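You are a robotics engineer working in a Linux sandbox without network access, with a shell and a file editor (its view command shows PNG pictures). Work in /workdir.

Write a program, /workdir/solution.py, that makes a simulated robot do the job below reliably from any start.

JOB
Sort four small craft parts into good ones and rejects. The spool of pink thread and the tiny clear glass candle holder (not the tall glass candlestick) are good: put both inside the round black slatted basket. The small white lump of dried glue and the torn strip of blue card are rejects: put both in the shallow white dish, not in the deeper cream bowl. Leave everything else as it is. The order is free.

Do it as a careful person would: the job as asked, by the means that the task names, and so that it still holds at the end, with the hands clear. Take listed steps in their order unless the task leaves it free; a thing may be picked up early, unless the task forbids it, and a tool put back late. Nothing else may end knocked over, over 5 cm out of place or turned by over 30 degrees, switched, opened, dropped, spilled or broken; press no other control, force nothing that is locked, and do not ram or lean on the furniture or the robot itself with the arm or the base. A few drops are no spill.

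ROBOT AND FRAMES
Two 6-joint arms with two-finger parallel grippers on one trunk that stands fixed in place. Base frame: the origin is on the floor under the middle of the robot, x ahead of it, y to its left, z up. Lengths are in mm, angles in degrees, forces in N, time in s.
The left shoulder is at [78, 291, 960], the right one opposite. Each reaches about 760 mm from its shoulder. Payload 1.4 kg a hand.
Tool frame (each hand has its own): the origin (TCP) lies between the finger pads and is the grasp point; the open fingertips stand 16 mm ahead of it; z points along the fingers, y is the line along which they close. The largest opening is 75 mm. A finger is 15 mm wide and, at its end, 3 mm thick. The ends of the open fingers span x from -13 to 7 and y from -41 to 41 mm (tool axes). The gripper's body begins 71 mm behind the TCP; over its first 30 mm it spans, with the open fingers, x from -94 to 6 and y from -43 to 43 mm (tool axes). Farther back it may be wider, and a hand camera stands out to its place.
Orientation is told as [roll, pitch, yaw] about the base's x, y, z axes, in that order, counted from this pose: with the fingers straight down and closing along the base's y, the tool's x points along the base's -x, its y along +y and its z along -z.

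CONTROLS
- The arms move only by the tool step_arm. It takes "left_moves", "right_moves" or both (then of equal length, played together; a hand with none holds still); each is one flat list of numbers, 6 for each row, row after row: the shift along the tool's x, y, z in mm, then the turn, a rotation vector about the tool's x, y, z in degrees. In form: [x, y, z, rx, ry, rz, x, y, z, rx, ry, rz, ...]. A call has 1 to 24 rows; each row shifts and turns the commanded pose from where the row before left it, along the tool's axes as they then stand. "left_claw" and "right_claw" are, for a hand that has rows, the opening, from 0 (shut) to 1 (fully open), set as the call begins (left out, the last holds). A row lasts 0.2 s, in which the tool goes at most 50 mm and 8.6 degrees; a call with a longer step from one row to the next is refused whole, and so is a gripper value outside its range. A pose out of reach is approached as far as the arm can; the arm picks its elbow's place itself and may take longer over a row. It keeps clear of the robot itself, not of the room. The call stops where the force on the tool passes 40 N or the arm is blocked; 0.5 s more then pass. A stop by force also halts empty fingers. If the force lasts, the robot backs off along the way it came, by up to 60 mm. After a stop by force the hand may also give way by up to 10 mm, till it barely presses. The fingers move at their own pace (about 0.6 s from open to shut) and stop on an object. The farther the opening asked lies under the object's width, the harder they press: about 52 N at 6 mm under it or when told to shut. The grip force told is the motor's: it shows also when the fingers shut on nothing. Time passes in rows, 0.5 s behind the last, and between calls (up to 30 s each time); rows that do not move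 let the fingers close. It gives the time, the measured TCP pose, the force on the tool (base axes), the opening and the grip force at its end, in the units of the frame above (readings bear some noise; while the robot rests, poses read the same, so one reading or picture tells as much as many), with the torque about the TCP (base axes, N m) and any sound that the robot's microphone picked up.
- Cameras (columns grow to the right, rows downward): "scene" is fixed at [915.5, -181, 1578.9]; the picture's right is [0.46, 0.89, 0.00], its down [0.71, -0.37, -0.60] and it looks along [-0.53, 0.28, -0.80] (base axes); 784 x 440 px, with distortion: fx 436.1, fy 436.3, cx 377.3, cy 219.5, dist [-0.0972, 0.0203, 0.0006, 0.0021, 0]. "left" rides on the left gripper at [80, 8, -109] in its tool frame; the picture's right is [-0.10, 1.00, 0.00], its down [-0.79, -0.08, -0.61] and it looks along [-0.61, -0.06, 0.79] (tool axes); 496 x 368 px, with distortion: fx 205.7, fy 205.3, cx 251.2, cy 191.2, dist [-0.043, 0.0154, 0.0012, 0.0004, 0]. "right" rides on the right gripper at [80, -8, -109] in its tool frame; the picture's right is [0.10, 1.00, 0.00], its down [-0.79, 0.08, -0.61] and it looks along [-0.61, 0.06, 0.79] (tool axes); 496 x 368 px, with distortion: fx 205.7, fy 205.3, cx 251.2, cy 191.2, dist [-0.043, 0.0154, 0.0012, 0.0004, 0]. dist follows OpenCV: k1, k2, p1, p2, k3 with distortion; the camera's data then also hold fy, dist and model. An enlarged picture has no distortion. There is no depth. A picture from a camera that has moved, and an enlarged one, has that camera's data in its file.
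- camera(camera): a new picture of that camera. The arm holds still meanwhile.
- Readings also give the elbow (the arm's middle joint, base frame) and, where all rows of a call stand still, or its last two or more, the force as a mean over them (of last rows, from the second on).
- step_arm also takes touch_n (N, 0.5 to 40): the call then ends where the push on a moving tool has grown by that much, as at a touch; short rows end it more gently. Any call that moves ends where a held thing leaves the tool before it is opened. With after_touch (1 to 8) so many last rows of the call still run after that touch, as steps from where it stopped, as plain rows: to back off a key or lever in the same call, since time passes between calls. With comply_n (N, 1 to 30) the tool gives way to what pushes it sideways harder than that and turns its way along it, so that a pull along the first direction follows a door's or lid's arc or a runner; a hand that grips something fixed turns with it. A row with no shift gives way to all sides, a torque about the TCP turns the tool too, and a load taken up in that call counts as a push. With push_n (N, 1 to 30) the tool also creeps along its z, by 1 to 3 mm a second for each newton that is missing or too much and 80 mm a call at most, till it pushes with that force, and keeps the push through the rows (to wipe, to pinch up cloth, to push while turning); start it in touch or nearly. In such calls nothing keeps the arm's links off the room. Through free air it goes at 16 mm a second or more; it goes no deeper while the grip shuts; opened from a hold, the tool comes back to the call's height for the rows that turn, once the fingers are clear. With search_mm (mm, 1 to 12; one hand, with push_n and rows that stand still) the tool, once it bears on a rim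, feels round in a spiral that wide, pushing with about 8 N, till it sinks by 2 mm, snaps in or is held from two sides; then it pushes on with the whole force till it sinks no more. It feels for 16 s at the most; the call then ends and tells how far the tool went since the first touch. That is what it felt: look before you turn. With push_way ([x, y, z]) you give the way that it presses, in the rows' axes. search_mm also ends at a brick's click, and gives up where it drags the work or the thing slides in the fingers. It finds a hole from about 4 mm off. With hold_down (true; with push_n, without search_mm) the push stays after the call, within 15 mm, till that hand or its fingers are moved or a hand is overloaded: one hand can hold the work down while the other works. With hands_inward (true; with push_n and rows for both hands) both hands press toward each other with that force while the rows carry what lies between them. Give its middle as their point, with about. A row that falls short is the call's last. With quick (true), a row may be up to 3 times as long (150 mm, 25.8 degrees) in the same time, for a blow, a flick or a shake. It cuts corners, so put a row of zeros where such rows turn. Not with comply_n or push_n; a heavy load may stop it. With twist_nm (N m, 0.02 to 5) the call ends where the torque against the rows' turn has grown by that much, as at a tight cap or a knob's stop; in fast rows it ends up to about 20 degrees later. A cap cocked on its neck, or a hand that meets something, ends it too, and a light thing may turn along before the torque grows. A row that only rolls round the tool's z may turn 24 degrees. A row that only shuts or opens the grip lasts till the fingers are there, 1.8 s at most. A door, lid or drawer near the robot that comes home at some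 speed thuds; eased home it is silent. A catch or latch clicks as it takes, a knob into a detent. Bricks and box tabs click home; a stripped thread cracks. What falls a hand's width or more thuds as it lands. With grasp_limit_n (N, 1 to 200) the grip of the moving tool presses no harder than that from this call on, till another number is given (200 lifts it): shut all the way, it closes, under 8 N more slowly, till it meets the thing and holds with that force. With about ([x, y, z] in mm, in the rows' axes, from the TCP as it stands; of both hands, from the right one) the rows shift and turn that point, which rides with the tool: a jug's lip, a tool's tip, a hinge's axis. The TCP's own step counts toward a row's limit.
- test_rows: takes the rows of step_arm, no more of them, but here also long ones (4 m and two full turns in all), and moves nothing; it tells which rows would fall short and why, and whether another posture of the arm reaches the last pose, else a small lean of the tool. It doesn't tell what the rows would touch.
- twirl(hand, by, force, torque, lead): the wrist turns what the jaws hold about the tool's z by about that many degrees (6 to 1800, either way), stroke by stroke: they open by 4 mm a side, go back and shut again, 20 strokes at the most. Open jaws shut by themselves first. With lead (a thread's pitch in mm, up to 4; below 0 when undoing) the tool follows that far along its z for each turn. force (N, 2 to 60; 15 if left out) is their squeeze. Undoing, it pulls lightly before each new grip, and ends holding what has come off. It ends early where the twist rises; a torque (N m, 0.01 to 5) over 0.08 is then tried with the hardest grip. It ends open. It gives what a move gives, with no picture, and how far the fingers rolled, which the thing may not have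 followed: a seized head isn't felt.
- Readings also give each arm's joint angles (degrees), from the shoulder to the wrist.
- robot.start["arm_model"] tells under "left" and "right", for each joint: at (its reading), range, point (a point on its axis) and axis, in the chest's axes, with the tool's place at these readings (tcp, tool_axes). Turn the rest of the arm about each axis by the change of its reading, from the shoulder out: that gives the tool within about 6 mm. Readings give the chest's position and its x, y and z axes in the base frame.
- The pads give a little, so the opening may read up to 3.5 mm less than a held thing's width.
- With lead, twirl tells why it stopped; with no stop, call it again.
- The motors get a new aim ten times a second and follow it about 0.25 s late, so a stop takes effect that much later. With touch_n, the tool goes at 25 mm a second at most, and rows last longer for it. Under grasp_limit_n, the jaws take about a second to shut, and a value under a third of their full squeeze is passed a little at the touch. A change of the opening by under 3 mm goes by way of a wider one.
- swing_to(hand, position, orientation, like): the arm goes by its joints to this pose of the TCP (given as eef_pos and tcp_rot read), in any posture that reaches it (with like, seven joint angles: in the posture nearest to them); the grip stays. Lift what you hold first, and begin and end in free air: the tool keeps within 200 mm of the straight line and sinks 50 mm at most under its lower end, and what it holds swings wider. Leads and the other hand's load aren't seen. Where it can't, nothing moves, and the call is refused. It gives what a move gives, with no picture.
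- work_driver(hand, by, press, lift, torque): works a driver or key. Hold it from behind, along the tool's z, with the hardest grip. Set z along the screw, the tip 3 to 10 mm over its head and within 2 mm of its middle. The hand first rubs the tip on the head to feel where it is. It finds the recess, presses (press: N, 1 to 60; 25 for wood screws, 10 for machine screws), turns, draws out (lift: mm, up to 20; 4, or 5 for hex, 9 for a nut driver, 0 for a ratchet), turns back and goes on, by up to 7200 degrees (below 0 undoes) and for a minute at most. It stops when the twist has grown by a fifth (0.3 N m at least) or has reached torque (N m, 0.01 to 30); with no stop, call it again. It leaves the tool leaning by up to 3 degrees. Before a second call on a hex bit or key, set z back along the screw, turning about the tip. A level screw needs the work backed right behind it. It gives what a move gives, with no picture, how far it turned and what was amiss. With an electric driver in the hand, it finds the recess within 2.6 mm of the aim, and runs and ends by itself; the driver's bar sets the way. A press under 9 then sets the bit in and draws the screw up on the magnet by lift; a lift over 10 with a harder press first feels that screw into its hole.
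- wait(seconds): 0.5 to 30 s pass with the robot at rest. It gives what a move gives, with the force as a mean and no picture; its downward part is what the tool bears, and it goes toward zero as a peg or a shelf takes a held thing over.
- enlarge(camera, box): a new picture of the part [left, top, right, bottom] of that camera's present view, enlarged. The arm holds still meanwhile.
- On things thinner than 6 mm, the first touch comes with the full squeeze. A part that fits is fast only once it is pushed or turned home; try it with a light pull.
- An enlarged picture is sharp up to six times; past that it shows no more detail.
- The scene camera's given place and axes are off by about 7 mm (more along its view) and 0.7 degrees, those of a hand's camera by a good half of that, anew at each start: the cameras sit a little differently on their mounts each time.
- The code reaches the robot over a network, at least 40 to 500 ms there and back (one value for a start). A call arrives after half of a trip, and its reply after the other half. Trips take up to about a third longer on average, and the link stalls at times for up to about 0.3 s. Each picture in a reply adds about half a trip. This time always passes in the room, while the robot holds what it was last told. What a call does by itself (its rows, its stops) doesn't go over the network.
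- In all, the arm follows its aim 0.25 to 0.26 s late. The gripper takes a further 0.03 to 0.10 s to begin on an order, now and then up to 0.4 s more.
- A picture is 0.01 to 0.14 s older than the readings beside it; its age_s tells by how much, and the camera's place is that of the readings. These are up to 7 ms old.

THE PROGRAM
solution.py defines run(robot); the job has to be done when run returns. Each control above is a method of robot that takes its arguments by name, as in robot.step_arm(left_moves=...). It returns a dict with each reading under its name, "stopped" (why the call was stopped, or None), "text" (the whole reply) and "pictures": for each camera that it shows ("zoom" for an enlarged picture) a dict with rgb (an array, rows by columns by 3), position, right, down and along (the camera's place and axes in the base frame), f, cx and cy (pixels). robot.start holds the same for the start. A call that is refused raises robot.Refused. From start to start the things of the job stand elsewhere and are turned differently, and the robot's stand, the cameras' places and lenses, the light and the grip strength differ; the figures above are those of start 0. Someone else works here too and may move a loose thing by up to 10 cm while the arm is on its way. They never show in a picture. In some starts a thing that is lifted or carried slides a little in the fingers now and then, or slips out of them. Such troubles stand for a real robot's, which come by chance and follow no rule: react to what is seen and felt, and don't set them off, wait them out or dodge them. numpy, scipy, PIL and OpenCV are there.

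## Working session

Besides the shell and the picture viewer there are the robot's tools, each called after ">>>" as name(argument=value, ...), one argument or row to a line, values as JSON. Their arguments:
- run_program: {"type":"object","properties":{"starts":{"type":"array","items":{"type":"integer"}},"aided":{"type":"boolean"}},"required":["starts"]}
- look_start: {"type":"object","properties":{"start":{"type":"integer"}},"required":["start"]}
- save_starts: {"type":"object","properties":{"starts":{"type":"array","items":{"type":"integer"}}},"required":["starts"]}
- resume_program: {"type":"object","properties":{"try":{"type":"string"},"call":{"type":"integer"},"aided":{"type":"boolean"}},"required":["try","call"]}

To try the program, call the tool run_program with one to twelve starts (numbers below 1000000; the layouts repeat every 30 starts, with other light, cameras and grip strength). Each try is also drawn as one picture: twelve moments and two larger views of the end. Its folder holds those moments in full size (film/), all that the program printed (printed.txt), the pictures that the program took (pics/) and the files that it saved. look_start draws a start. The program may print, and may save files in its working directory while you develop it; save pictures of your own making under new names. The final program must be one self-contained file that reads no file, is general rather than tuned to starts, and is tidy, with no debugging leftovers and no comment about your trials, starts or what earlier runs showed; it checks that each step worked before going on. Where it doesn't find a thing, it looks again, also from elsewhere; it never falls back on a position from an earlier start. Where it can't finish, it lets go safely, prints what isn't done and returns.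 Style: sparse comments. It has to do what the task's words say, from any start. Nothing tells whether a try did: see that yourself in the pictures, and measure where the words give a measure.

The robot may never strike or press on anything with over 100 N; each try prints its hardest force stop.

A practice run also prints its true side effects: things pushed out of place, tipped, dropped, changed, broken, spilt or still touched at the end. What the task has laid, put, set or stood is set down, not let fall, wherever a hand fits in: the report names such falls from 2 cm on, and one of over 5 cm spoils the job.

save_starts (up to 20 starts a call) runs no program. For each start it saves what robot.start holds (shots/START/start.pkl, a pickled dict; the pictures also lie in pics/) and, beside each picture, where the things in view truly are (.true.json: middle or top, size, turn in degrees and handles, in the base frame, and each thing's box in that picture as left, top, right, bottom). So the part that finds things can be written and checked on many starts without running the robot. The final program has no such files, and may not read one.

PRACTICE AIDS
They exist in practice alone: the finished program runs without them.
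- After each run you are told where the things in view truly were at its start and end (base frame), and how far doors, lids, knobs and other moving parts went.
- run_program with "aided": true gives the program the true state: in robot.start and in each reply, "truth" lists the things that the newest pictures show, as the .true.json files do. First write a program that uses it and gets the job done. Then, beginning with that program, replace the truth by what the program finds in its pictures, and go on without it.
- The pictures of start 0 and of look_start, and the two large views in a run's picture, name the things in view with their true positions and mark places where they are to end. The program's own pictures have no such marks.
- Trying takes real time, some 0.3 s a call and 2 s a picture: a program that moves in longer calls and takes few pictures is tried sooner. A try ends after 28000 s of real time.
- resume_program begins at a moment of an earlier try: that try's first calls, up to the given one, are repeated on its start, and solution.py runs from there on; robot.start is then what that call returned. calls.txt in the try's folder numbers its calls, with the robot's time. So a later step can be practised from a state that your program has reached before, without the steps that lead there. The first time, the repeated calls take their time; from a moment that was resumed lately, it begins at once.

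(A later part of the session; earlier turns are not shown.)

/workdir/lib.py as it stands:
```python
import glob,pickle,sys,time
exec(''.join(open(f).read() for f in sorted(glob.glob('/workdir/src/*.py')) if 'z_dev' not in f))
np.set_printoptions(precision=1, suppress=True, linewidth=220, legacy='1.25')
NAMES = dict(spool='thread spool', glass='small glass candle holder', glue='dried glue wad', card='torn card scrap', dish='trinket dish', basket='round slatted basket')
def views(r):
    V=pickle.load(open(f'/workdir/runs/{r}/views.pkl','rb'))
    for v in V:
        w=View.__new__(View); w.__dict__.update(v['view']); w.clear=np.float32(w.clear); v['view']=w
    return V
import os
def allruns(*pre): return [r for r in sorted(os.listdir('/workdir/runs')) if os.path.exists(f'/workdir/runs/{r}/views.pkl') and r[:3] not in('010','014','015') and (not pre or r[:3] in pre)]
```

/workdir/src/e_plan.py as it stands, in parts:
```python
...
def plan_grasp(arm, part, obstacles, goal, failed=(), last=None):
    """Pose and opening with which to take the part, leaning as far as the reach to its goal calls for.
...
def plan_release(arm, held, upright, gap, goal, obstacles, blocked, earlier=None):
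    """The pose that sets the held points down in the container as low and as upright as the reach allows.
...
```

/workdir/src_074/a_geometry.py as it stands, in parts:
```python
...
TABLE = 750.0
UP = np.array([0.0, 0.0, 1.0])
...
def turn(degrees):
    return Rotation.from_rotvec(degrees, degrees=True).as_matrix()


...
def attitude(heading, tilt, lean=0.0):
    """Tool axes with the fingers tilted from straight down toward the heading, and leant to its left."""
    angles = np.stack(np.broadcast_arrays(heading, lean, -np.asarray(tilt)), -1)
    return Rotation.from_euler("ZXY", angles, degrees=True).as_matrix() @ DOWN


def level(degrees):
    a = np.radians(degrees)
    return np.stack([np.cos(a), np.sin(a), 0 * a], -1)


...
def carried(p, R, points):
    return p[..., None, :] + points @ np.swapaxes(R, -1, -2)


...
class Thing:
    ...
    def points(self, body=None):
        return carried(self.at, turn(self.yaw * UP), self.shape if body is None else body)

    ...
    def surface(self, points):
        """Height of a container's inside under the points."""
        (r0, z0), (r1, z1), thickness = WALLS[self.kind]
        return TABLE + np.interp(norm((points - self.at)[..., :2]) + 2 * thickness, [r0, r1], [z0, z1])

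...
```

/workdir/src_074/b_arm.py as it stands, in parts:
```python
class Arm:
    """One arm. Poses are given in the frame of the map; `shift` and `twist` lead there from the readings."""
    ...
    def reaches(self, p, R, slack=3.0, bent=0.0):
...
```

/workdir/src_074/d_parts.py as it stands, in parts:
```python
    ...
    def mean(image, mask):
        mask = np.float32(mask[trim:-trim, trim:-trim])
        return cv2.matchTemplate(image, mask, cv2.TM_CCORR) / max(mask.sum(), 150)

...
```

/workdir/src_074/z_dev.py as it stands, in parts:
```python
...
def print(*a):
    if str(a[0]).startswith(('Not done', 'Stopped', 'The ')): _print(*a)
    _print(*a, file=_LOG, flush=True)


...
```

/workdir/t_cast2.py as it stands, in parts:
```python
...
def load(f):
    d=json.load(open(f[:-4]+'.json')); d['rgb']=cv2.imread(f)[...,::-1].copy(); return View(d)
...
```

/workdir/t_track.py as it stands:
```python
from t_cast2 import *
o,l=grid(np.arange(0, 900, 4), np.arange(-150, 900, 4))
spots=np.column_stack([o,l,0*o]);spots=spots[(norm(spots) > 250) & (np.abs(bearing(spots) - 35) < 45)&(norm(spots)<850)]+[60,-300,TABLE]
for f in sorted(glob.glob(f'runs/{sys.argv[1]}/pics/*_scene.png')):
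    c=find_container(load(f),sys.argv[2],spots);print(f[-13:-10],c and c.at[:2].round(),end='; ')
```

>>> run_program(
  starts=[5070,5071,5072,5073,5074,5075,5076,5077,5078,5079,5080,5081],
)

```text
start 5070: the program ran to its end; ended at 377 s after 185 calls; force stops 0; side effects: none; picture: runs/080_start5070/film.png
truly, at the start (base frame, mm): thread spool middle [414.0, 54.0, 771.0], turned 78.0 degrees; round slatted basket middle [659.0, 2.0, 788.0], turned -45.0 degrees; small glass candle holder middle [361.0, 30.0, 764.0], turned 104.0 degrees; dried glue wad middle [292.0, 131.0, 756.0], turned -29.0 degrees; trinket dish middle [542.0, 111.0, 762.0], turned -141.0 degrees; torn card scrap middle [452.0, -44.0, 759.0], turned 53.0 degrees; ring light middle [514.0, 321.0, 955.0], turned -45.0 degrees; ring light key middle [493.0, 309.0, 772.0], slid to -0.0 (shut 0.0, open 2.0); eraser middle [553.0, -161.0, 756.0], turned -45.0 degrees; wide glue brush middle [624.0, 175.0, 756.0], turned -41.0 degrees; brush water cup middle [596.0, 401.0, 793.0], turned -45.0 degrees
truly, at the end (base frame, mm): thread spool middle [662.0, -1.0, 775.0], turned 59.0 degrees; round slatted basket middle [659.0, 2.0, 788.0], turned -45.0 degrees; small glass candle holder middle [698.0, 13.0, 768.0], turned 87.0 degrees; dried glue wad middle [545.0, 94.0, 767.0], turned 111.0 degrees; trinket dish middle [542.0, 111.0, 762.0], turned -141.0 degrees; torn card scrap middle [542.0, 113.0, 767.0], turned 27.0 degrees; glued vase middle [255.0, 648.0, 802.0], turned -45.0 degrees; shallow plastic tub middle [274.0, 668.0, 777.0], turned -28.0 degrees; glue dish middle [141.0, 754.0, 763.0], turned -26.0 degrees; silver glitter jar lid middle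 [133.0, 870.0, 866.0], turned -45.0 degrees; flat glue brush middle [-13.0, 845.0, 756.0], turned -53.0 degrees; silver glitter jar middle [133.0, 870.0, 811.0], turned -45.0 degrees
truly, parts that move: ring light key slides from 0 (shut) to 2 (open) mm: -0 at the start, -0 to -0 on the way, -0 at the end

start 5071: the program ran to its end; ended at 302 s after 162 calls; force stops 0; side effects: none; picture: runs/080_start5071/film.png
truly, at the start (base frame, mm): thread spool middle [526.0, -233.0, 771.0], turned 47.0 degrees; round slatted basket middle [695.0, -104.0, 788.0], turned -45.0 degrees; small glass candle holder middle [445.0, -55.0, 764.0], turned -125.0 degrees; dried glue wad middle [429.0, -118.0, 756.0], turned -54.0 degrees; trinket dish middle [567.0, 14.0, 762.0], turned 65.0 degrees; torn card scrap middle [478.0, -165.0, 759.0], turned -8.0 degrees; ring light middle [549.0, 215.0, 955.0], turned -45.0 degrees; eraser middle [589.0, -267.0, 756.0], turned -45.0 degrees; ring light key middle [528.0, 203.0, 772.0], slid to -0.0 (shut 0.0, open 2.0)
truly, at the end (base frame, mm): thread spool middle [713.0, -125.0, 775.0], turned 17.0 degrees; round slatted basket middle [695.0, -104.0, 788.0], turned -45.0 degrees; small glass candle holder middle [718.0, -88.0, 768.0], turned -140.0 degrees; dried glue wad middle [554.0, 16.0, 767.0], turned -81.0 degrees; trinket dish middle [566.0, 13.0, 762.0], turned 64.0 degrees; torn card scrap middle [572.0, 8.0, 771.0], turned 34.0 degrees; glue dish middle [176.0, 648.0, 763.0], turned -26.0 degrees; silver glitter jar lid middle [168.0, 764.0, 866.0], turned -45.0 degrees; glued vase middle [290.0, 542.0, 802.0], turned -45.0 degrees; silver glitter jar middle [168.0, 764.0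, 811.0], turned -45.0 degrees; shallow plastic tub middle [309.0, 562.0, 777.0], turned -28.0 degrees; glue bottle lid middle [95.0, 823.0, 861.0], turned 105.0 degrees; glue bottle middle [95.0, 823.0, 807.0], turned 105.0 degrees; tall glass candlestick middle [260.0, 790.0, 852.0], turned -35.0 degrees
truly, parts that move: ring light key slides from 0 (shut) to 2 (open) mm: -0 at the start, -0 to -0 on the way, -0 at the end

start 5072: the program ran to its end; ended at 337 s after 204 calls; force stops 0; side effects: none; picture: runs/080_start5072/film.png
truly, at the start (base frame, mm): thread spool middle [620.0, 25.0, 771.0], turned -1.0 degrees; round slatted basket middle [737.0, -133.0, 788.0], turned -36.0 degrees; small glass candle holder middle [562.0, -70.0, 764.0], turned 128.0 degrees; dried glue wad middle [374.0, 104.0, 756.0], turned 69.0 degrees; trinket dish middle [512.0, 53.0, 762.0], turned -44.0 degrees; torn card scrap middle [440.0, -98.0, 759.0], turned -23.0 degrees; ring light middle [585.0, 251.0, 955.0], turned -45.0 degrees; ring light key middle [563.0, 239.0, 772.0], slid to -0.0 (shut 0.0, open 2.0); eraser middle [624.0, -231.0, 756.0], turned -45.0 degrees
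truly, at the end (base frame, mm): thread spool middle [722.0, -139.0, 775.0], turned -16.0 degrees; round slatted basket middle [737.0, -133.0, 788.0], turned -36.0 degrees; small glass candle holder middle [761.0, -136.0, 768.0], turned 131.0 degrees; dried glue wad middle [529.0, 51.0, 764.0], turned 39.0 degrees; trinket dish middle [511.0, 52.0, 762.0], turned -43.0 degrees; torn card scrap middle [504.0, 58.0, 772.0], turned 71.0 degrees; glued vase middle [325.0, 578.0, 802.0], turned -45.0 degrees; shallow plastic tub middle [344.0, 598.0, 777.0], turned -28.0 degrees
truly, parts that move: ring light key slides from 0 (shut) to 2 (open) mm: -0 at the start, -0 to -0 on the way, -0 at the end

start 5073: the program ran to its end; ended at 302 s after 169 calls; force stops 0; side effects: none; picture: runs/080_start5073/film.png
truly, at the start (base frame, mm): thread spool middle [532.0, -126.0, 771.0], turned -67.0 degrees; round slatted basket middle [684.0, -102.0, 788.0], turned -44.0 degrees; small glass candle holder middle [558.0, -33.0, 764.0], turned -120.0 degrees; dried glue wad middle [380.0, -35.0, 756.0], turned -145.0 degrees; trinket dish middle [476.0, 131.0, 762.0], turned 138.0 degrees; torn card scrap middle [489.0, -40.0, 759.0], turned 146.0 degrees; ring light middle [549.0, 286.0, 955.0], turned -45.0 degrees; ring light key middle [528.0, 274.0, 772.0], slid to -0.0 (shut 0.0, open 2.0); eraser middle [589.0, -196.0, 756.0], turned -45.0 degrees
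truly, at the end (base frame, mm): thread spool middle [658.0, -115.0, 775.0], turned -70.0 degrees; round slatted basket middle [684.0, -102.0, 788.0], turned -44.0 degrees; small glass candle holder middle [699.0, -87.0, 768.0], turned -147.0 degrees; dried glue wad middle [457.0, 108.0, 768.0], turned -49.0 degrees; trinket dish middle [471.0, 128.0, 762.0], turned 143.0 degrees; torn card scrap middle [473.0, 131.0, 767.0], turned 157.0 degrees; glued vase middle [290.0, 613.0, 802.0], turned -45.0 degrees; glue dish middle [176.0, 719.0, 763.0], turned -26.0 degrees; shallow plastic tub middle [309.0, 633.0, 777.0], turned -28.0 degrees; silver glitter jar lid middle [168.0, 834.0, 866.0], turned -45.0 degrees; flat glue brush middle [22.0, 810.0, 756.0], turned -53.0 degrees; silver glitter jar middle [168.0, 834.0, 811.0], turned -45.0 degrees; plastic offcut middle [93.0, 851.0, 751.0], turned -38.0 degrees
truly, parts that move: ring light key slides from 0 (shut) to 2 (open) mm: -0 at the start, -0 to -0 on the way, -0 at the end

start 5074: the program ran to its end; ended at 284 s after 150 calls; force stops 0; side effects: none; picture: runs/080_start5074/film.png
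truly, at the start (base frame, mm): thread spool middle [371.0, -30.0, 771.0], turned 83.0 degrees; round slatted basket middle [624.0, -34.0, 788.0], turned -45.0 degrees; small glass candle holder middle [395.0, -81.0, 764.0], turned 160.0 degrees; dried glue wad middle [382.0, 52.0, 756.0], turned -34.0 degrees; trinket dish middle [476.0, 115.0, 762.0], turned -45.0 degrees; torn card scrap middle [503.0, -112.0, 759.0], turned 42.0 degrees; ring light middle [479.0, 286.0, 955.0], turned -45.0 degrees; ring light key middle [457.0, 274.0, 772.0], slid to -0.0 (shut 0.0, open 2.0); eraser middle [518.0, -196.0, 756.0], turned -45.0 degrees; wide glue brush middle [589.0, 139.0, 756.0], turned -41.0 degrees; brush water cup middle [561.0, 366.0, 793.0], turned -45.0 degrees; bead bowl middle [629.0, 262.0, 773.0], turned -45.0 degrees
truly, at the end (base frame, mm): thread spool middle [605.0, -44.0, 775.0], turned 64.0 degrees; round slatted basket middle [624.0, -34.0, 788.0], turned -45.0 degrees; small glass candle holder middle [647.0, -37.0, 768.0], turned 101.0 degrees; dried glue wad middle [477.0, 101.0, 766.0], turned -78.0 degrees; trinket dish middle [476.0, 115.0, 762.0], turned -45.0 degrees; torn card scrap middle [474.0, 117.0, 767.0], turned 31.0 degrees; glued vase middle [219.0, 613.0, 802.0], turned -45.0 degrees; shallow plastic tub middle [238.0, 633.0, 777.0], turned -28.0 degrees; glue dish middle [105.0, 719.0, 763.0], turned -26.0 degrees; silver glitter jar lid middle [98.0, 834.0, 866.0], turned -45.0 degrees; silver glitter jar middle [98.0, 834.0, 811.0], turned -45.0 degrees; flat glue brush middle [-49.0, 810.0, 756.0], turned -53.0 degrees; glue bottle lid middle [25.0, 894.0, 861.0], turned 105.0 degrees; tall glass candlestick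 middle [190.0, 861.0, 852.0], turned -35.0 degrees; print key middle [296.0, 868.0, 1007.0], slid to -0.0 (shut 0.0, open 2.0); glue bottle middle [25.0, 894.0, 807.0], turned 105.0 degrees
truly, parts that move: ring light key slides from 0 (shut) to 2 (open) mm: -0 at the start, -0 to -0 on the way, -0 at the end; tripod clamp jaw slides from -2 (shut) to 20 (open) mm: -0.3 at the start, -0.3 to -0.3 on the way, -0.3 at the end; tripod head turns from 0 (shut) to 25 (open) degrees: 0.2 at the start, 0.2 to 0.2 on the way, 0.2 at the end; print key slides from 0 (shut) to 2 (open) mm: -0 at the start, -0 to -0 on the way, -0 at the end

start 5075: the program ran to its end; ended at 377 s after 186 calls; force stops 0; side effects: none; picture: runs/080_start5075/film.png
truly, at the start (base frame, mm): thread spool middle [400.0, -74.0, 771.0], turned -156.0 degrees; round slatted basket middle [653.0, -133.0, 788.0], turned 54.0 degrees; small glass candle holder middle [533.0, 24.0, 764.0], turned 17.0 degrees; dried glue wad middle [282.0, -15.0, 756.0], turned -125.0 degrees; trinket dish middle [395.0, 101.0, 762.0], turned 149.0 degrees; torn card scrap middle [467.0, -153.0, 759.0], turned -171.0 degrees; ring light middle [514.0, 251.0, 955.0], turned -45.0 degrees; ring light key middle [493.0, 238.0, 772.0], slid to -0.0 (shut 0.0, open 2.0)
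truly, at the end (base frame, mm): thread spool middle [637.0, -140.0, 775.0], turned -169.0 degrees; round slatted basket middle [653.0, -133.0, 788.0], turned 54.0 degrees; small glass candle holder middle [669.0, -119.0, 768.0], turned -3.0 degrees; dried glue wad middle [385.0, 110.0, 764.0], turned 131.0 degrees; trinket dish middle [395.0, 101.0, 762.0], turned 149.0 degrees; torn card scrap middle [403.0, 96.0, 770.0], turned -124.0 degrees; glued vase middle [254.0, 578.0, 802.0], turned -45.0 degrees; glue dish middle [140.0, 684.0, 763.0], turned -26.0 degrees; shallow plastic tub middle [273.0, 598.0, 777.0], turned -28.0 degrees; silver glitter jar lid middle [133.0, 799.0, 866.0], turned -45.0 degrees; silver glitter jar middle [133.0, 799.0, 811.0], turned -45.0 degrees; flat glue brush middle [-14.0, 774.0, 756.0], turned -53.0 degrees; glue bottle lid middle [60.0, 858.0, 861.0], turned 105.0 degrees; plastic offcut middle [58.0, 815.0, 751.0], turned -38.0 degrees; tall glass candlestick middle [225.0, 825.0, 852.0], turned -35.0 degrees; glue bottle middle [60.0, 858.0, 807.0], turned 105.0 degrees
truly, parts that move: ring light key slides from 0 (shut) to 2 (open) mm: -0 at the start, -0 to -0 on the way, -0 at the end; tripod clamp jaw slides from -2 (shut) to 20 (open) mm: -0.3 at the start, -0.3 to -0.3 on the way, -0.3 at the end

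start 5076: the program ran to its end; ended at 270 s after 148 calls; force stops 0; side effects: none; picture: runs/080_start5076/film.png
truly, at the start (base frame, mm): thread spool middle [525.0, -106.0, 771.0], turned -164.0 degrees; round slatted basket middle [624.0, -33.0, 788.0], turned -45.0 degrees; small glass candle holder middle [446.0, -114.0, 764.0], turned -129.0 degrees; dried glue wad middle [279.0, 65.0, 756.0], turned -47.0 degrees; trinket dish middle [480.0, 66.0, 762.0], turned 129.0 degrees; torn card scrap middle [383.0, -44.0, 759.0], turned -26.0 degrees; ring light middle [479.0, 286.0, 955.0], turned -45.0 degrees; eraser middle [518.0, -196.0, 756.0], turned -45.0 degrees; ring light key middle [457.0, 274.0, 772.0], slid to -0.0 (shut 0.0, open 2.0); wide glue brush middle [589.0, 139.0, 756.0], turned -41.0 degrees
truly, at the end (base frame, mm): thread spool middle [603.0, -48.0, 775.0], turned -148.0 degrees; round slatted basket middle [624.0, -33.0, 788.0], turned -45.0 degrees; small glass candle holder middle [634.0, -14.0, 768.0], turned -127.0 degrees; dried glue wad middle [480.0, 48.0, 766.0], turned -98.0 degrees; trinket dish middle [480.0, 66.0, 762.0], turned 129.0 degrees; torn card scrap middle [479.0, 68.0, 768.0], turned 27.0 degrees; glued vase middle [219.0, 613.0, 802.0], turned -45.0 degrees; shallow plastic tub middle [238.0, 633.0, 777.0], turned -28.0 degrees; glue dish middle [105.0, 719.0, 763.0], turned -26.0 degrees; flat glue brush middle [-49.0, 810.0, 756.0], turned -53.0 degrees
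truly, parts that move: ring light key slides from 0 (shut) to 2 (open) mm: -0 at the start, -0 to -0 on the way, -0 at the end

start 5077: the program ran to its end; ended at 359 s after 185 calls; force stops 0; side effects: none; picture: runs/080_start5077/film.png
truly, at the start (base frame, mm): thread spool middle [414.0, -74.0, 771.0], turned -111.0 degrees; round slatted basket middle [624.0, -33.0, 788.0], turned -45.0 degrees; small glass candle holder middle [470.0, -45.0, 764.0], turned 99.0 degrees; dried glue wad middle [319.0, 119.0, 756.0], turned 76.0 degrees; trinket dish middle [491.0, 102.0, 762.0], turned 143.0 degrees; torn card scrap middle [370.0, 36.0, 759.0], turned 30.0 degrees; ring light middle [479.0, 286.0, 955.0], turned -45.0 degrees; ring light key middle [457.0, 274.0, 772.0], slid to -0.0 (shut 0.0, open 2.0); wide glue brush middle [589.0, 139.0, 756.0], turned -41.0 degrees; brush water cup middle [561.0, 366.0, 793.0], turned -45.0 degrees; bead bowl middle [629.0, 262.0, 773.0], turned -45.0 degrees; eraser middle [518.0, -196.0, 756.0], turned -45.0 degrees
truly, at the end (base frame, mm): thread spool middle [604.0, -45.0, 775.0], turned -128.0 degrees; round slatted basket middle [622.0, -36.0, 788.0], turned -46.0 degrees; small glass candle holder middle [644.0, -41.0, 768.0], turned 93.0 degrees; dried glue wad middle [480.0, 90.0, 766.0], turned -45.0 degrees; trinket dish middle [494.0, 105.0, 762.0], turned 135.0 degrees; torn card scrap middle [497.0, 108.0, 769.0], turned -46.0 degrees; glued vase middle [219.0, 613.0, 802.0], turned -45.0 degrees; shallow plastic tub middle [238.0, 633.0, 777.0], turned -28.0 degrees; glue dish middle [105.0, 719.0, 763.0], turned -26.0 degrees; silver glitter jar lid middle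 [97.0, 834.0, 866.0], turned -45.0 degrees; silver glitter jar middle [97.0, 834.0, 811.0], turned -45.0 degrees; flat glue brush middle [-49.0, 810.0, 756.0], turned -53.0 degrees; tall glass candlestick middle [190.0, 861.0, 852.0], turned -35.0 degrees; glue bottle lid middle [24.0, 894.0, 861.0], turned 105.0 degrees; glue bottle middle [24.0, 894.0, 807.0], turned 105.0 degrees
truly, parts that move: ring light key slides from 0 (shut) to 2 (open) mm: -0 at the start, -0 to -0 on the way, -0 at the end; tripod clamp jaw slides from -2 (shut) to 20 (open) mm: -0.3 at the start, -0.3 to -0.3 on the way, -0.3 at the end

start 5078: the program ran to its end; ended at 256 s after 151 calls; force stops 0; side effects: none; picture: runs/080_start5078/film.png
truly, at the start (base frame, mm): thread spool middle [583.0, -173.0, 771.0], turned -31.0 degrees; round slatted basket middle [762.0, -179.0, 788.0], turned 132.0 degrees; small glass candle holder middle [438.0, -46.0, 764.0], turned 10.0 degrees; dried glue wad middle [319.0, 77.0, 756.0], turned -89.0 degrees; trinket dish middle [593.0, 58.0, 762.0], turned 112.0 degrees; torn card scrap middle [547.0, -101.0, 759.0], turned -137.0 degrees; ring light middle [585.0, 251.0, 955.0], turned -45.0 degrees; ring light key middle [563.0, 239.0, 772.0], slid to -0.0 (shut 0.0, open 2.0)
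truly, at the end (base frame, mm): thread spool middle [759.0, -185.0, 775.0], turned -36.0 degrees; round slatted basket middle [760.0, -181.0, 788.0], turned 134.0 degrees; small glass candle holder middle [797.0, -185.0, 768.0], turned -6.0 degrees; dried glue wad middle [583.0, 54.0, 767.0], turned -71.0 degrees; trinket dish middle [594.0, 59.0, 762.0], turned 112.0 degrees; torn card scrap middle [607.0, 51.0, 773.0], turned -140.0 degrees; glue dish middle [211.0, 684.0, 763.0], turned -26.0 degrees; glued vase middle [325.0, 578.0, 802.0], turned -45.0 degrees; silver glitter jar lid middle [203.0, 799.0, 866.0], turned -45.0 degrees; shallow plastic tub middle [344.0, 598.0, 777.0], turned -28.0 degrees; flat glue brush middle [57.0, 774.0, 756.0], turned -53.0 degrees; silver glitter jar middle [203.0, 799.0, 811.0], turned -45.0 degrees; glue bottle lid middle [130.0, 858.0, 861.0], turned 105.0 degrees; glue bottle middle [130.0, 858.0, 807.0], turned 105.0 degrees; tall glass candlestick middle [296.0, 825.0, 852.0], turned -35.0 degrees
truly, parts that move: ring light key slides from 0 (shut) to 2 (open) mm: -0 at the start, -0 to -0 on the way, -0 at the end

start 5079: the program ran to its end; ended at 274 s after 167 calls; force stops 0; side effects: none; picture: runs/080_start5079/film.png
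truly, at the start (base frame, mm): thread spool middle [496.0, -24.0, 771.0], turned -40.0 degrees; round slatted basket middle [730.0, -69.0, 788.0], turned -45.0 degrees; small glass candle holder middle [442.0, 33.0, 764.0], turned 62.0 degrees; dried glue wad middle [396.0, -45.0, 756.0], turned 81.0 degrees; trinket dish middle [582.0, 80.0, 762.0], turned -45.0 degrees; torn card scrap middle [489.0, -123.0, 759.0], turned -125.0 degrees; ring light middle [585.0, 251.0, 955.0], turned -45.0 degrees; ring light key middle [563.0, 239.0, 772.0], slid to -0.0 (shut 0.0, open 2.0); eraser middle [624.0, -231.0, 756.0], turned -45.0 degrees
truly, at the end (base frame, mm): thread spool middle [732.0, -74.0, 775.0], turned -49.0 degrees; round slatted basket middle [729.0, -75.0, 788.0], turned -42.0 degrees; small glass candle holder middle [770.0, -67.0, 768.0], turned 51.0 degrees; dried glue wad middle [579.0, 68.0, 764.0], turned 128.0 degrees; trinket dish middle [578.0, 81.0, 762.0], turned -46.0 degrees; torn card scrap middle [583.0, 90.0, 772.0], turned 155.0 degrees; glue dish middle [211.0, 684.0, 763.0], turned -26.0 degrees; glued vase middle [325.0, 578.0, 802.0], turned -45.0 degrees; silver glitter jar lid middle [203.0, 799.0, 866.0], turned -45.0 degrees; flat glue brush middle [57.0, 774.0, 756.0], turned -53.0 degrees; shallow plastic tub middle [344.0, 598.0, 777.0], turned -28.0 degrees; silver glitter jar middle [203.0, 799.0, 811.0], turned -45.0 degrees; glue bottle lid middle [130.0, 858.0, 861.0], turned 105.0 degrees; glue bottle middle [130.0, 858.0, 807.0], turned 105.0 degrees; tall glass candlestick middle [296.0, 825.0, 852.0], turned -35.0 degrees
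truly, parts that move: ring light key slides from 0 (shut) to 2 (open) mm: -0 at the start, -0 to -0 on the way, -0 at the end

start 5080: the program ran to its end; ended at 252 s after 159 calls; force stops 0; side effects: none; picture: runs/080_start5080/film.png
truly, at the start (base frame, mm): thread spool middle [485.0, 19.0, 771.0], turned -154.0 degrees; round slatted basket middle [638.0, -22.0, 788.0], turned 44.0 degrees; small glass candle holder middle [447.0, 91.0, 764.0], turned 147.0 degrees; dried glue wad middle [325.0, 48.0, 756.0], turned 144.0 degrees; trinket dish middle [511.0, 150.0, 762.0], turned -45.0 degrees; torn card scrap middle [501.0, -74.0, 759.0], turned 156.0 degrees; ring light middle [514.0, 321.0, 955.0], turned -45.0 degrees; ring light key middle [493.0, 309.0, 772.0], slid to -0.0 (shut 0.0, open 2.0); eraser middle [553.0, -161.0, 756.0], turned -45.0 degrees; wide glue brush middle [624.0, 175.0, 756.0], turned -41.0 degrees
truly, at the end (base frame, mm): thread spool middle [622.0, -35.0, 775.0], turned -165.0 degrees; round slatted basket middle [637.0, -24.0, 788.0], turned 43.0 degrees; small glass candle holder middle [665.0, -22.0, 768.0], turned 123.0 degrees; dried glue wad middle [529.0, 129.0, 767.0], turned 113.0 degrees; trinket dish middle [512.0, 150.0, 762.0], turned -48.0 degrees; torn card scrap middle [511.0, 151.0, 769.0], turned -138.0 degrees; glued vase middle [254.0, 648.0, 802.0], turned -45.0 degrees; shallow plastic tub middle [273.0, 668.0, 777.0], turned -28.0 degrees; glue dish middle [140.0, 755.0, 763.0], turned -26.0 degrees; silver glitter jar lid middle [133.0, 870.0, 866.0], turned -45.0 degrees; flat glue brush middle [-14.0, 845.0, 756.0], turned -53.0 degrees; silver glitter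 jar middle [133.0, 870.0, 811.0], turned -45.0 degrees
truly, parts that move: ring light key slides from 0 (shut) to 2 (open) mm: -0 at the start, -0 to -0 on the way, -0 at the end

start 5081: the program ran to its end; ended at 1794 s after 1010 calls; force stops 0; side effects: candle cup was dropped, not set down; small glass candle holder was let fall 6 cm into its place; picture: runs/080_start5081/film.png
truly, at the start (base frame, mm): thread spool middle [622.0, 39.0, 771.0], turned 33.0 degrees; round slatted basket middle [765.0, -33.0, 788.0], turned -45.0 degrees; small glass candle holder middle [624.0, -75.0, 764.0], turned -144.0 degrees; dried glue wad middle [435.0, 13.0, 756.0], turned 150.0 degrees; trinket dish middle [509.0, 113.0, 762.0], turned 11.0 degrees; torn card scrap middle [574.0, -141.0, 759.0], turned 24.0 degrees; ring light middle [620.0, 286.0, 955.0], turned -45.0 degrees
truly, at the end (base frame, mm): thread spool middle [631.0, 63.0, 771.0], turned 41.0 degrees; round slatted basket middle [810.0, -10.0, 788.0], turned -45.0 degrees; small glass candle holder middle [689.0, -80.0, 765.0], turned 37.0 degrees; dried glue wad middle [513.0, 96.0, 766.0], turned 95.0 degrees; trinket dish middle [509.0, 113.0, 762.0], turned 11.0 degrees; torn card scrap middle [509.0, 114.0, 769.0], turned 30.0 degrees; glue dish middle [246.0, 719.0, 763.0], turned -26.0 degrees; glued vase middle [361.0, 613.0, 802.0], turned -45.0 degrees; flat glue brush middle [93.0, 810.0, 756.0], turned -53.0 degrees; silver glitter jar lid middle [239.0, 834.0, 866.0], turned -45.0 degrees; shallow plastic tub middle [379.0, 633.0, 777.0], turned -28.0 degrees; silver glitter jar middle [239.0, 834.0, 811.0], turned -45.0 degrees; glue bottle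 lid middle [166.0, 894.0, 861.0], turned 105.0 degrees
truly, parts that move: ring light key slides from 0 (shut) to 2 (open) mm: -0 at the start, -0 to -0 on the way, -0 at the end
Not done: the glass is not in the basket.
Not done: the spool is not in the basket.
```

View /workdir/runs/080_start5081/film.png

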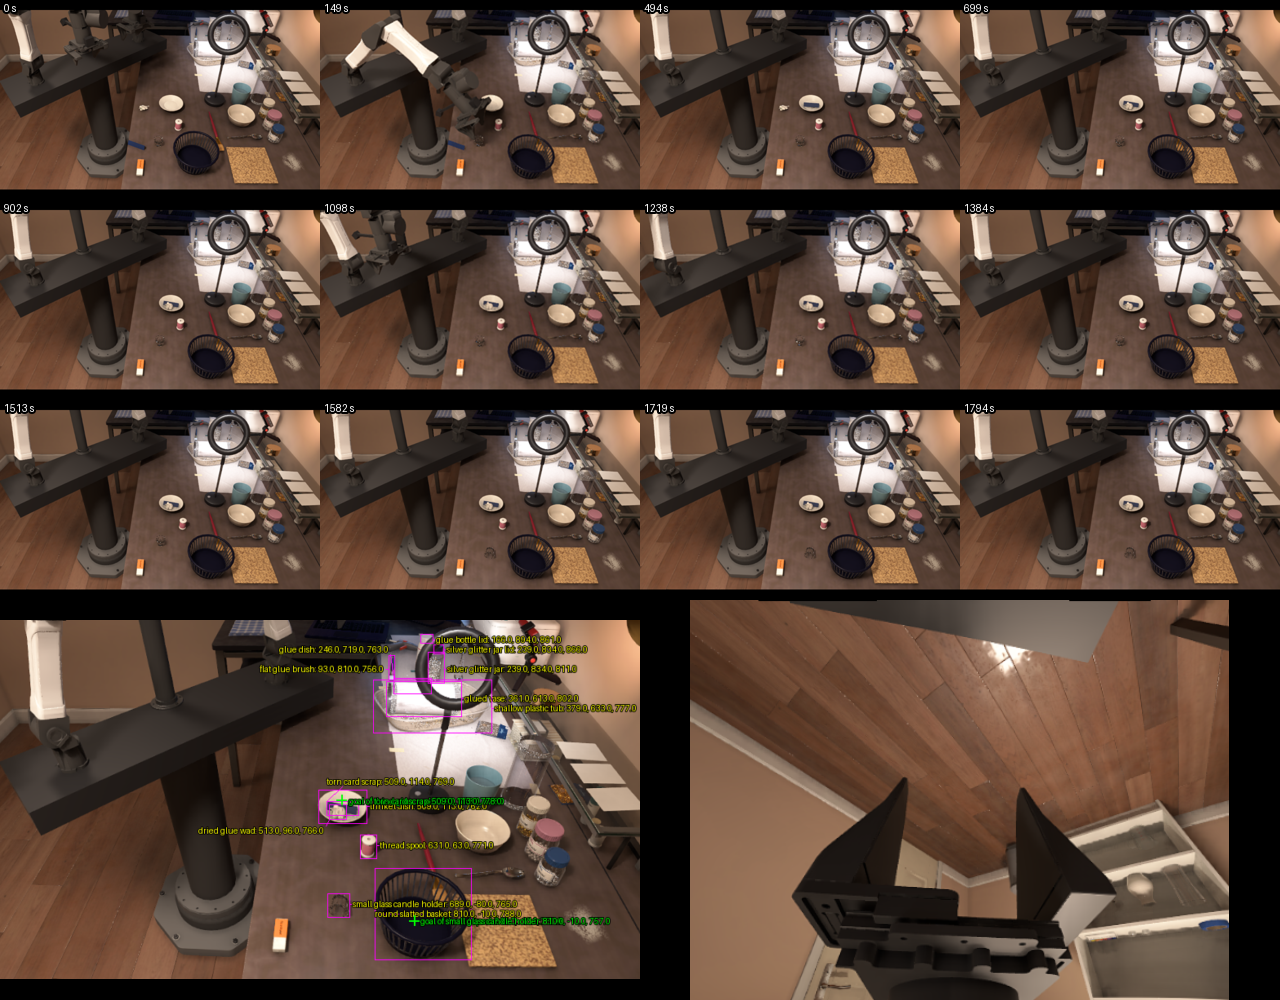

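```bash
cd /workdir; cp solution.py solution_080.bak; rm -rf src_080; cp -r src src_080; sed -n 1,130p runs/080_start5081/calls.txt | awk '{printf "%s:%s:%s ", $1,$2,substr($4,1,3)} END {print ""}'; ls runs/080_start5081/pics | grep png | head -70 | tr '\n' ' '; python3 t_track.py 080_start5081 basket 2>&1 | head -40; cat tiles.py
```

```text
1:0.3:cam 2:1.8:enl 3:5.1:enl 4:8.3:enl 5:11.1:enl 6:14.1:enl 7:17.4:enl 8:26.0:ste 9:29.7:ste 10:33.2:ste 11:33.6:cam 12:36.7:ste 13:37.0:cam 14:37.8:enl 15:39.4:ste 16:41.5:ste 17:41.9:cam 18:42.5:enl 19:44.3:ste 20:45.6:ste 21:46.7:ste 22:50.6:ste 23:54.7:ste 24:55.8:ste 25:59.9:ste 26:60.2:cam 27:60.9:cam 28:62.5:ste 29:63.7:ste 30:64.9:ste 31:66.0:ste 32:67.2:ste 33:68.4:ste 34:71.7:ste 35:73.1:ste 36:74.6:ste 37:75.8:ste 38:77.3:ste 39:78.8:ste 40:81.1:ste 41:82.8:ste 42:87.5:ste 43:93.2:ste 44:94.7:ste 45:95.1:cam 46:96.1:enl 47:96.7:cam 48:97.8:enl 49:98.7:enl 50:99.5:enl 51:100.2:enl 52:101.1:enl 53:101.9:enl 54:108.0:ste 55:110.1:ste 56:110.5:cam 57:111.2:enl 58:113.6:ste 59:115.6:ste 60:116.0:cam 61:116.7:enl 62:118.5:ste 63:120.0:ste 64:123.9:ste 65:127.8:ste 66:128.9:ste 67:130.0:ste 68:131.4:ste 69:132.6:ste 70:133.8:ste 71:135.0:ste 72:136.2:ste 73:138.1:ste 74:139.8:ste 75:141.3:ste 76:142.8:ste 77:144.4:ste 78:146.7:ste 79:148.8:ste 80:153.5:ste 81:159.2:ste 82:160.7:ste 83:161.1:cam 84:162.1:enl 85:162.7:cam 86:163.7:enl 87:164.6:enl 88:165.3:enl 89:166.1:enl 90:166.9:enl 91:167.7:enl 92:173.9:ste 93:176.0:ste 94:176.4:cam 95:177.1:enl 96:179.3:ste 97:181.4:ste 98:181.7:cam 99:182.4:enl 100:184.2:ste 101:185.7:ste 102:189.6:ste 103:193.6:ste 104:194.7:ste 105:195.9:ste 106:197.1:ste 107:198.2:ste 108:199.4:ste 109:200.6:ste 110:201.8:ste 111:203.7:ste 112:205.4:ste 113:206.9:ste 114:208.3:ste 115:209.6:ste 116:211.4:ste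 117:213.9:ste 118:215.6:ste 119:220.3:ste 120:225.9:ste 121:227.5:ste 122:227.9:cam 123:228.8:enl 124:234.9:ste 125:237.6:ste 126:237.9:cam 127:238.7:enl 128:241.1:ste 129:243.2:ste 130:243.5:cam 
000_left.png 000_right.png 000_scene.png 001_scene.png 002_zoom.png 003_zoom.png 004_zoom.png 006_zoom.png 007_zoom.png 009_zoom.png 015_right.png 017_right.png 018_zoom.png 022_right.png 023_zoom.png 034_right.png 035_scene.png 058_scene.png 059_zoom.png 060_scene.png 061_zoom.png 062_zoom.png 063_zoom.png 064_zoom.png 065_zoom.png 066_zoom.png 071_right.png 072_zoom.png 076_right.png 077_zoom.png 1015_scene.png 1016_zoom.png 1017_scene.png 1018_zoom.png 1019_zoom.png 1020_zoom.png 1021_zoom.png 1022_zoom.png 1023_zoom.png 1026_right.png 1027_zoom.png 1030_right.png 1031_zoom.png 104_scene.png 1054_scene.png 1055_zoom.png 1057_scene.png 1058_zoom.png 1059_zoom.png 105_zoom.png 106_scene.png 107_zoom.png 108_zoom.png 109_zoom.png 110_zoom.png 111_zoom.png 112_zoom.png 116_right.png 117_zoom.png 120_right.png 121_zoom.png 148_scene.png 149_zoom.png 152_right.png 153_zoom.png 157_right.png 158_zoom.png 183_scene.png 184_zoom.png 185_scene.png 000 [773. -39.]; 001 [773. -39.]; 035 [818. -15.]; 058 [818. -15.]; 060 [818. -15.]; 015 [818. -15.]; 017 [818. -15.]; 104 [818. -15.]; 054 [818. -15.]; 057 [818. -15.]; 106 [818. -15.]; 148 [818. -15.]; 183 [818. -15.]; 185 [818. -15.]; 224 [818. -15.]; 226 [818. -15.]; 265 [818. -15.]; 290 [818. -15.]; 292 [818. -15.]; 299 [818. -15.]; 325 [818. -15.]; 328 [818. -15.]; 335 [818. -15.]; 338 [818. -15.]; 341 [818. -15.]; 379 [818. -15.]; 381 [818. -15.]; 418 [818. -15.]; 420 [818. -15.]; 457 [818. -15.]; 459 [818. -15.]; 496 [818. -15.]; 498 [818. -15.]; 536 [818. -15.]; 538 [818. -15.]; 576 [818. -15.]; 579 [818. -15.]; 582 [818. -15.]; 620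 [818. -15.]; 622 [818. -15.]; 659 [818. -15.]; 661 [818. -15.]; 698 [818. -15.]; 700 [818. -15.]; 738 [818. -15.]; 740 [818. -15.]; 779 [818. -15.]; 781 [818. -15.]; 818 [818. -15.]; 821 [818. -15.]; 824 [818. -15.]; 860 [818. -15.]; 862 [818. -15.]; 899 [818. -15.]; 901 [818. -15.]; 938 [818. -15.]; 940 [818. -15.]; 976 [818. -15.]; 978 [818. -15.]; import sys,cv2,glob,numpy as np
r=sys.argv[1];ims=[]
for n in sys.argv[2:]:
    f=glob.glob(f'/workdir/runs/{r}/pics/{int(n):03d}_*.png')[0];im=cv2.imread(f);s=min(400/im.shape[1],290/im.shape[0]);im=cv2.resize(im,None,fx=s,fy=s,interpolation=cv2.INTER_AREA)
    im=np.pad(im,((0,290-im.shape[0]),(0,400-im.shape[1]),(0,0)));cv2.putText(im,n,(5,18),0,0.6,(0,255,255),1);ims.append(im)
while len(ims)%4: ims.append(0*ims[0])
cv2.imwrite('/workdir/o.png',np.vstack([np.hstack(ims[i:i+4]) for i in range(0,len(ims),4)]))
```

```bash
cd /workdir && awk '$2>1440 && $2<1600 {printf "%s:%s:%s ", $1,$2,substr($4,1,3)} END {print ""}' runs/080_start5081/calls.txt; sed -n 75,180p src/a_geometry.py; cat > t_hook.py <<'EOF'
from lib import *
st=pickle.load(open('shots/600/start.pkl','rb'))
class R_: start=st
arm=Arm(R_,'right')
for h in (55,62):
  for tilt in range(30,76,5):
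    out=[]
    for roll in (0,45,90,-45,-90):
        R=attitude(20,tilt)@turn(roll*UP); best=None
        for r in range(640,820,2):
            p=np.array([*arm.base[:2],TABLE])+r*level(20)+h*UP-16*R[:,2]
            if arm.reaches(p,R,slack=1): best=r
        out.append(best)
    print(h,tilt,out)
EOF
python3 t_hook.py
```

```text
808:1444.8:ste 809:1446.3:ste 810:1446.7:cam 811:1447.7:enl 812:1448.2:cam 813:1449.2:enl 814:1450.0:enl 815:1450.8:enl 816:1451.5:enl 817:1452.3:enl 818:1453.1:enl 819:1459.3:ste 820:1461.4:ste 821:1461.8:cam 822:1462.4:enl 823:1464.6:ste 824:1466.5:ste 825:1466.8:cam 826:1467.5:enl 827:1469.3:ste 828:1471.0:ste 829:1475.2:ste 830:1479.1:ste 831:1480.2:ste 832:1481.4:ste 833:1482.5:ste 834:1483.7:ste 835:1484.9:ste 836:1486.1:ste 837:1487.2:ste 838:1489.1:ste 839:1490.7:ste 840:1492.2:ste 841:1493.6:ste 842:1494.7:ste 843:1496.4:ste 844:1498.7:ste 845:1500.3:ste 846:1505.1:ste 847:1510.8:ste 848:1512.2:ste 849:1512.6:cam 850:1513.6:enl 851:1514.2:cam 852:1515.2:enl 853:1516.0:enl 854:1516.8:enl 855:1517.5:enl 856:1518.4:enl 857:1519.1:enl 858:1525.3:ste 859:1527.4:ste 860:1527.7:cam 861:1528.4:enl 862:1530.9:ste 863:1533.3:ste 864:1533.6:cam 865:1534.3:enl 866:1536.5:ste 867:1538.0:ste 868:1539.1:ste 869:1543.2:ste 870:1546.9:ste 871:1548.0:ste 872:1549.2:ste 873:1550.3:ste 874:1551.5:ste 875:1552.7:ste 876:1553.9:ste 877:1555.0:ste 878:1557.8:ste 879:1559.5:ste 880:1561.0:ste 881:1562.5:ste 882:1564.1:ste 883:1566.4:ste 884:1568.3:ste 885:1573.0:ste 886:1578.7:ste 887:1580.2:ste 888:1580.5:cam 889:1581.5:enl 890:1582.2:cam 891:1583.2:enl 892:1584.0:enl 893:1584.8:enl 894:1585.4:enl 895:1586.2:enl 896:1587.0:enl 897:1593.0:ste 898:1596.6:ste 899:1597.0:cam 900:1597.7:enl 


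def norm(v):
    return np.linalg.norm(v, axis=-1)


def ramp(values, low, high):
    return np.clip((values - low) / (high - low), 0, 1)


def grid(*axes):
    return [a.ravel().astype(float) for a in np.meshgrid(*axes, indexing="ij")]


def alike(a, b):
    return norm(a[0] - b[0]) < 20 and norm(rotvec(a[1] @ b[1].T)) < 14


def carried(p, R, points):
    return p[..., None, :] + points @ np.swapaxes(R, -1, -2)


def revolve(profile, n=24):
    return np.vstack([r * level(np.arange(n) * 360 / n) + z * UP for r, z in profile])


def lay(spool):
    return spool[:, [2, 0, 1]] + [-21.5, 0, 14]


BALL = revolve([(0.5, -0.87), (0.87, -0.5), (1, 0), (0.87, 0.5), (0.5, 0.87), (0, 1)], 10)
SPOOL = [revolve([(r, low), (r, high)]) for r, low, high in ((12.5, 4, 39), (14, 0, 4), (14, 39, 43))]

# The glue lump as balls (x, y, z, radius) and strings; it is gripped securely only across its y.
LOBES = np.array([(3, 11, 8, 5), (7.5, -11.5, 6.5, 5), (-6.5, -4.5, 2.5, 8), (-9, 8.5, 4.5, 6),
                  (5.5, 0, 3.5, 9), (-11.5, 1, 3, 5), (-1, -9, 4.5, 4)])
STRINGS = np.array([[(15, -1, 12.5), (-17.5, 18, 20)], [(20, -3.5, 7.5), (2, -4, 18.5)]])
OVERTURNED = np.diag([1, -1, -1]) @ turn([0, 15, 0])

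SHAPES = {
    "spool": revolve([(14, 0), (14, 43)]),
    "glass": revolve([(13.5, 0), (16, 28)]),
    "glue": revolve([(12, 0), (17, 6), (10, 16)], 16),
    "card": np.array([(x, y, z) for x in np.linspace(-34.5, 34.5, 7) for y, z in ((-9, 0), (9, 0), (0, 17.5))]),
    "dish": revolve([(32, 0), (54.8, 22.7), (54.1, 24)], 72),
    "basket": revolve([(59.2, 0), (60.4, 12.5), (76.8, 68.2), (77.3, 70.2), (76.3, 72.4), (74.3, 73.2)], 72),
}


class Thing:
    def __init__(self, kind, xy, yaw=0.0, lying=False, floor=0.0, score=1.0):
        self.kind, self.yaw, self.lying, self.score = kind, yaw, lying, score
        self.at = np.array([xy[0], xy[1], TABLE + floor])
        self.shape = lay(SHAPES[kind]) if lying and kind == "spool" else SHAPES[kind]
        self.over_rim = None

    def points(self, body=None):
        return carried(self.at, turn(self.yaw * UP), self.shape if body is None else body)

    def holds(self, other):
        return norm((other.at - self.at)[:2]) < WALLS[self.kind][1][0] - 6

    def surface(self, points):
        """Height of a container's inside under the points."""
        (r0, z0), (r1, z1), thickness = WALLS[self.kind]
        return TABLE + np.interp(norm((points - self.at)[..., :2]) + 2 * thickness, [r0, r1], [z0, z1])

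    def distance(self, points):
        d = points - self.at
        if self.kind in WALLS:
            (r0, z0), (r1, z1), thickness = WALLS[self.kind]
            r, z = np.hypot(d[..., 0], d[..., 1]) - r0, d[..., 2] - z0
            t = np.clip((r * (r1 - r0) + z * (z1 - z0)) / ((r1 - r0) ** 2 + (z1 - z0) ** 2), 0, 1)
            wall = np.hypot(r - t * (r1 - r0), z - t * (z1 - z0))
            beneath = (z < z1 - z0) & (z * (r1 - r0) < r * (z1 - z0)) & (r > 0)
            return np.where(beneath, np.maximum(r - (r1 - r0), -wall), wall) - thickness
        length, radius, height = self.shape.max(0)
        along = np.maximum(np.abs(d @ level(self.yaw)) - (length - radius), 0)
        beside, over = np.hypot(along, d @ level(self.yaw + 90)) - radius, d[..., 2] - height
        return np.where(np.minimum(beside, over) > 0, np.hypot(beside, over), np.maximum(beside, over))


def finger_points(gap, side):
    points = []
    for s in np.arange(0, 73, 4.8):
        back = max(-5 - 1.15 * s, -94)
        for x in np.linspace(7, back, 2 + int(s // 25)):
            for y in (0, np.interp(s, [0, 26, 56, 72], [3, 7.5, 20, 26])):
                points.append((x, side * (gap / 2 + y), 16 - s))
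    return np.array(points)


def body_points(gap):
    return np.column_stack(grid([-94, -45, 7], np.linspace(-1, 1, 7) * max(43, gap / 2 + 26), [-56, -72, -90]))


def hand_points(gap):
    camera = np.column_stack(grid([73, 85, 97], [-18, 2], [-129, -117, -104]))
    stalk = np.column_stack(grid(np.arange(-10, 75, 12), [-8], [-114]))
    wrist = revolve([(32, -120), (36, -170)], 8) - [HAND_OFFSET, 0, 0]
    return np.vstack([finger_points(gap, -1), finger_points(gap, 1), body_points(gap), camera, stalk, wrist])


def clearance(points, obstacles):
    gaps = [thing.distance(points).min(-1) for thing in obstacles]
    return np.min(gaps + [np.full(points.shape[:-2], 1e3)], axis=0)
55 30 [None, None, 656, None, 656]
55 35 [None, 650, 676, 650, 676]
55 40 [660, 670, 694, 670, 694]
55 45 [680, 690, 712, 690, 712]
55 50 [700, 708, 728, 708, 728]
55 55 [718, 724, 742, 724, 742]
55 60 [734, 740, 754, 740, 754]
55 65 [748, 752, 762, 752, 762]
55 70 [758, 762, 768, 762, 768]
55 75 [768, 770, 772, 770, 772]
62 30 [None, None, 654, None, 654]
62 35 [None, 648, 676, 648, 676]
62 40 [658, 670, 694, 670, 694]
62 45 [680, 690, 712, 690, 712]
62 50 [700, 708, 728, 708, 728]
62 55 [718, 724, 742, 724, 742]
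62 60 [734, 740, 754, 740, 754]
62 65 [748, 752, 762, 752, 762]
62 70 [760, 762, 770, 762, 770]
62 75 [768, 770, 774, 770, 774]
```

```bash
cd /workdir && cat > t_fall.py <<'EOF'
from lib import *
st=pickle.load(open('shots/600/start.pkl','rb'))
class R_: start=st
arm=Arm(R_,'right')
for kind in ('glass','spool'):
  for r in range(720,815,10):
    basket=Thing('basket',arm.base+r*level(20))
    part=Thing(kind,arm.base+560*level(28));pl=plan_grasp(arm,part,[basket],basket)
    p,R,g=pl;held=(part.points()-p)@R
    rel=plan_release(arm,held,R,40,basket,[basket],[])
    if rel is None: print(kind,r,None);continue
    print(kind,r,'fall %d'%(carried(rel[0],rel[1],held)[:,2].mean()-basket.surface(basket.at)-(held@R[2]).mean()+(held@R[2]).min()),rel[2].round())
import glob,json
rs=[]
for d in sorted(glob.glob('shots/*/pics/000_scene.true.json'))[:400]:
    t=json.load(open(d)); t=t if isinstance(t,list) else t.get('things',t)
    for x in t:
        if isinstance(x,dict) and x.get('name')=='round slatted basket': rs.append((int(d.split('/')[1])%30,int(np.hypot(x['centre'][0]-60,x['centre'][1]+300))))
print(sorted(dict(rs).values()))
EOF
python3 t_fall.py
```

```text
glass 720 fall 27 [ 18. -10.  11.  19.  24.]
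glass 730 fall 34 [-15.  15.  -9.  12.  32.]
glass 740 fall 34 [-17.  13.  -4.  13.  32.]
glass 750 fall 35 [ -9. -14.   8.  20.  32.]
glass 760 fall 37 [-24.  10.  -6.  18.  34.]
glass 770 fall 40 [-26.  -9.   5.  21.  36.]
glass 780 fall 44 [-42. -13.   8.  19.  24.]
glass 790 fall 47 [-41.  14.  -5.  23.  26.]
glass 800 None
glass 810 None
spool 720 fall 16 [16. 10. -9. 18. 13.]
spool 730 fall 24 [-18. -13.   3.  11.  22.]
spool 740 fall 26 [-18.  14.  -8.  14.  24.]
spool 750 fall 29 [-19.  15.  -6.  16.  26.]
spool 760 fall 33 [-24. -11.  -1.  18.  30.]
spool 770 fall 34 [-25. -16.   9.  22.  31.]
spool 780 fall 34 [-34. -14.   7.  22.  31.]
spool 790 fall 35 [-27. -14.   4.  28.  31.]
spool 800 fall 38 [-38. -16.   5.  28.  34.]
spool 810 None
[582, 616, 623, 623, 624, 624, 640, 647, 647, 654, 660, 664, 670, 672, 684, 686, 694, 697, 704, 708, 708, 708, 712, 714, 734, 753, 753, 753, 754, 765]
```

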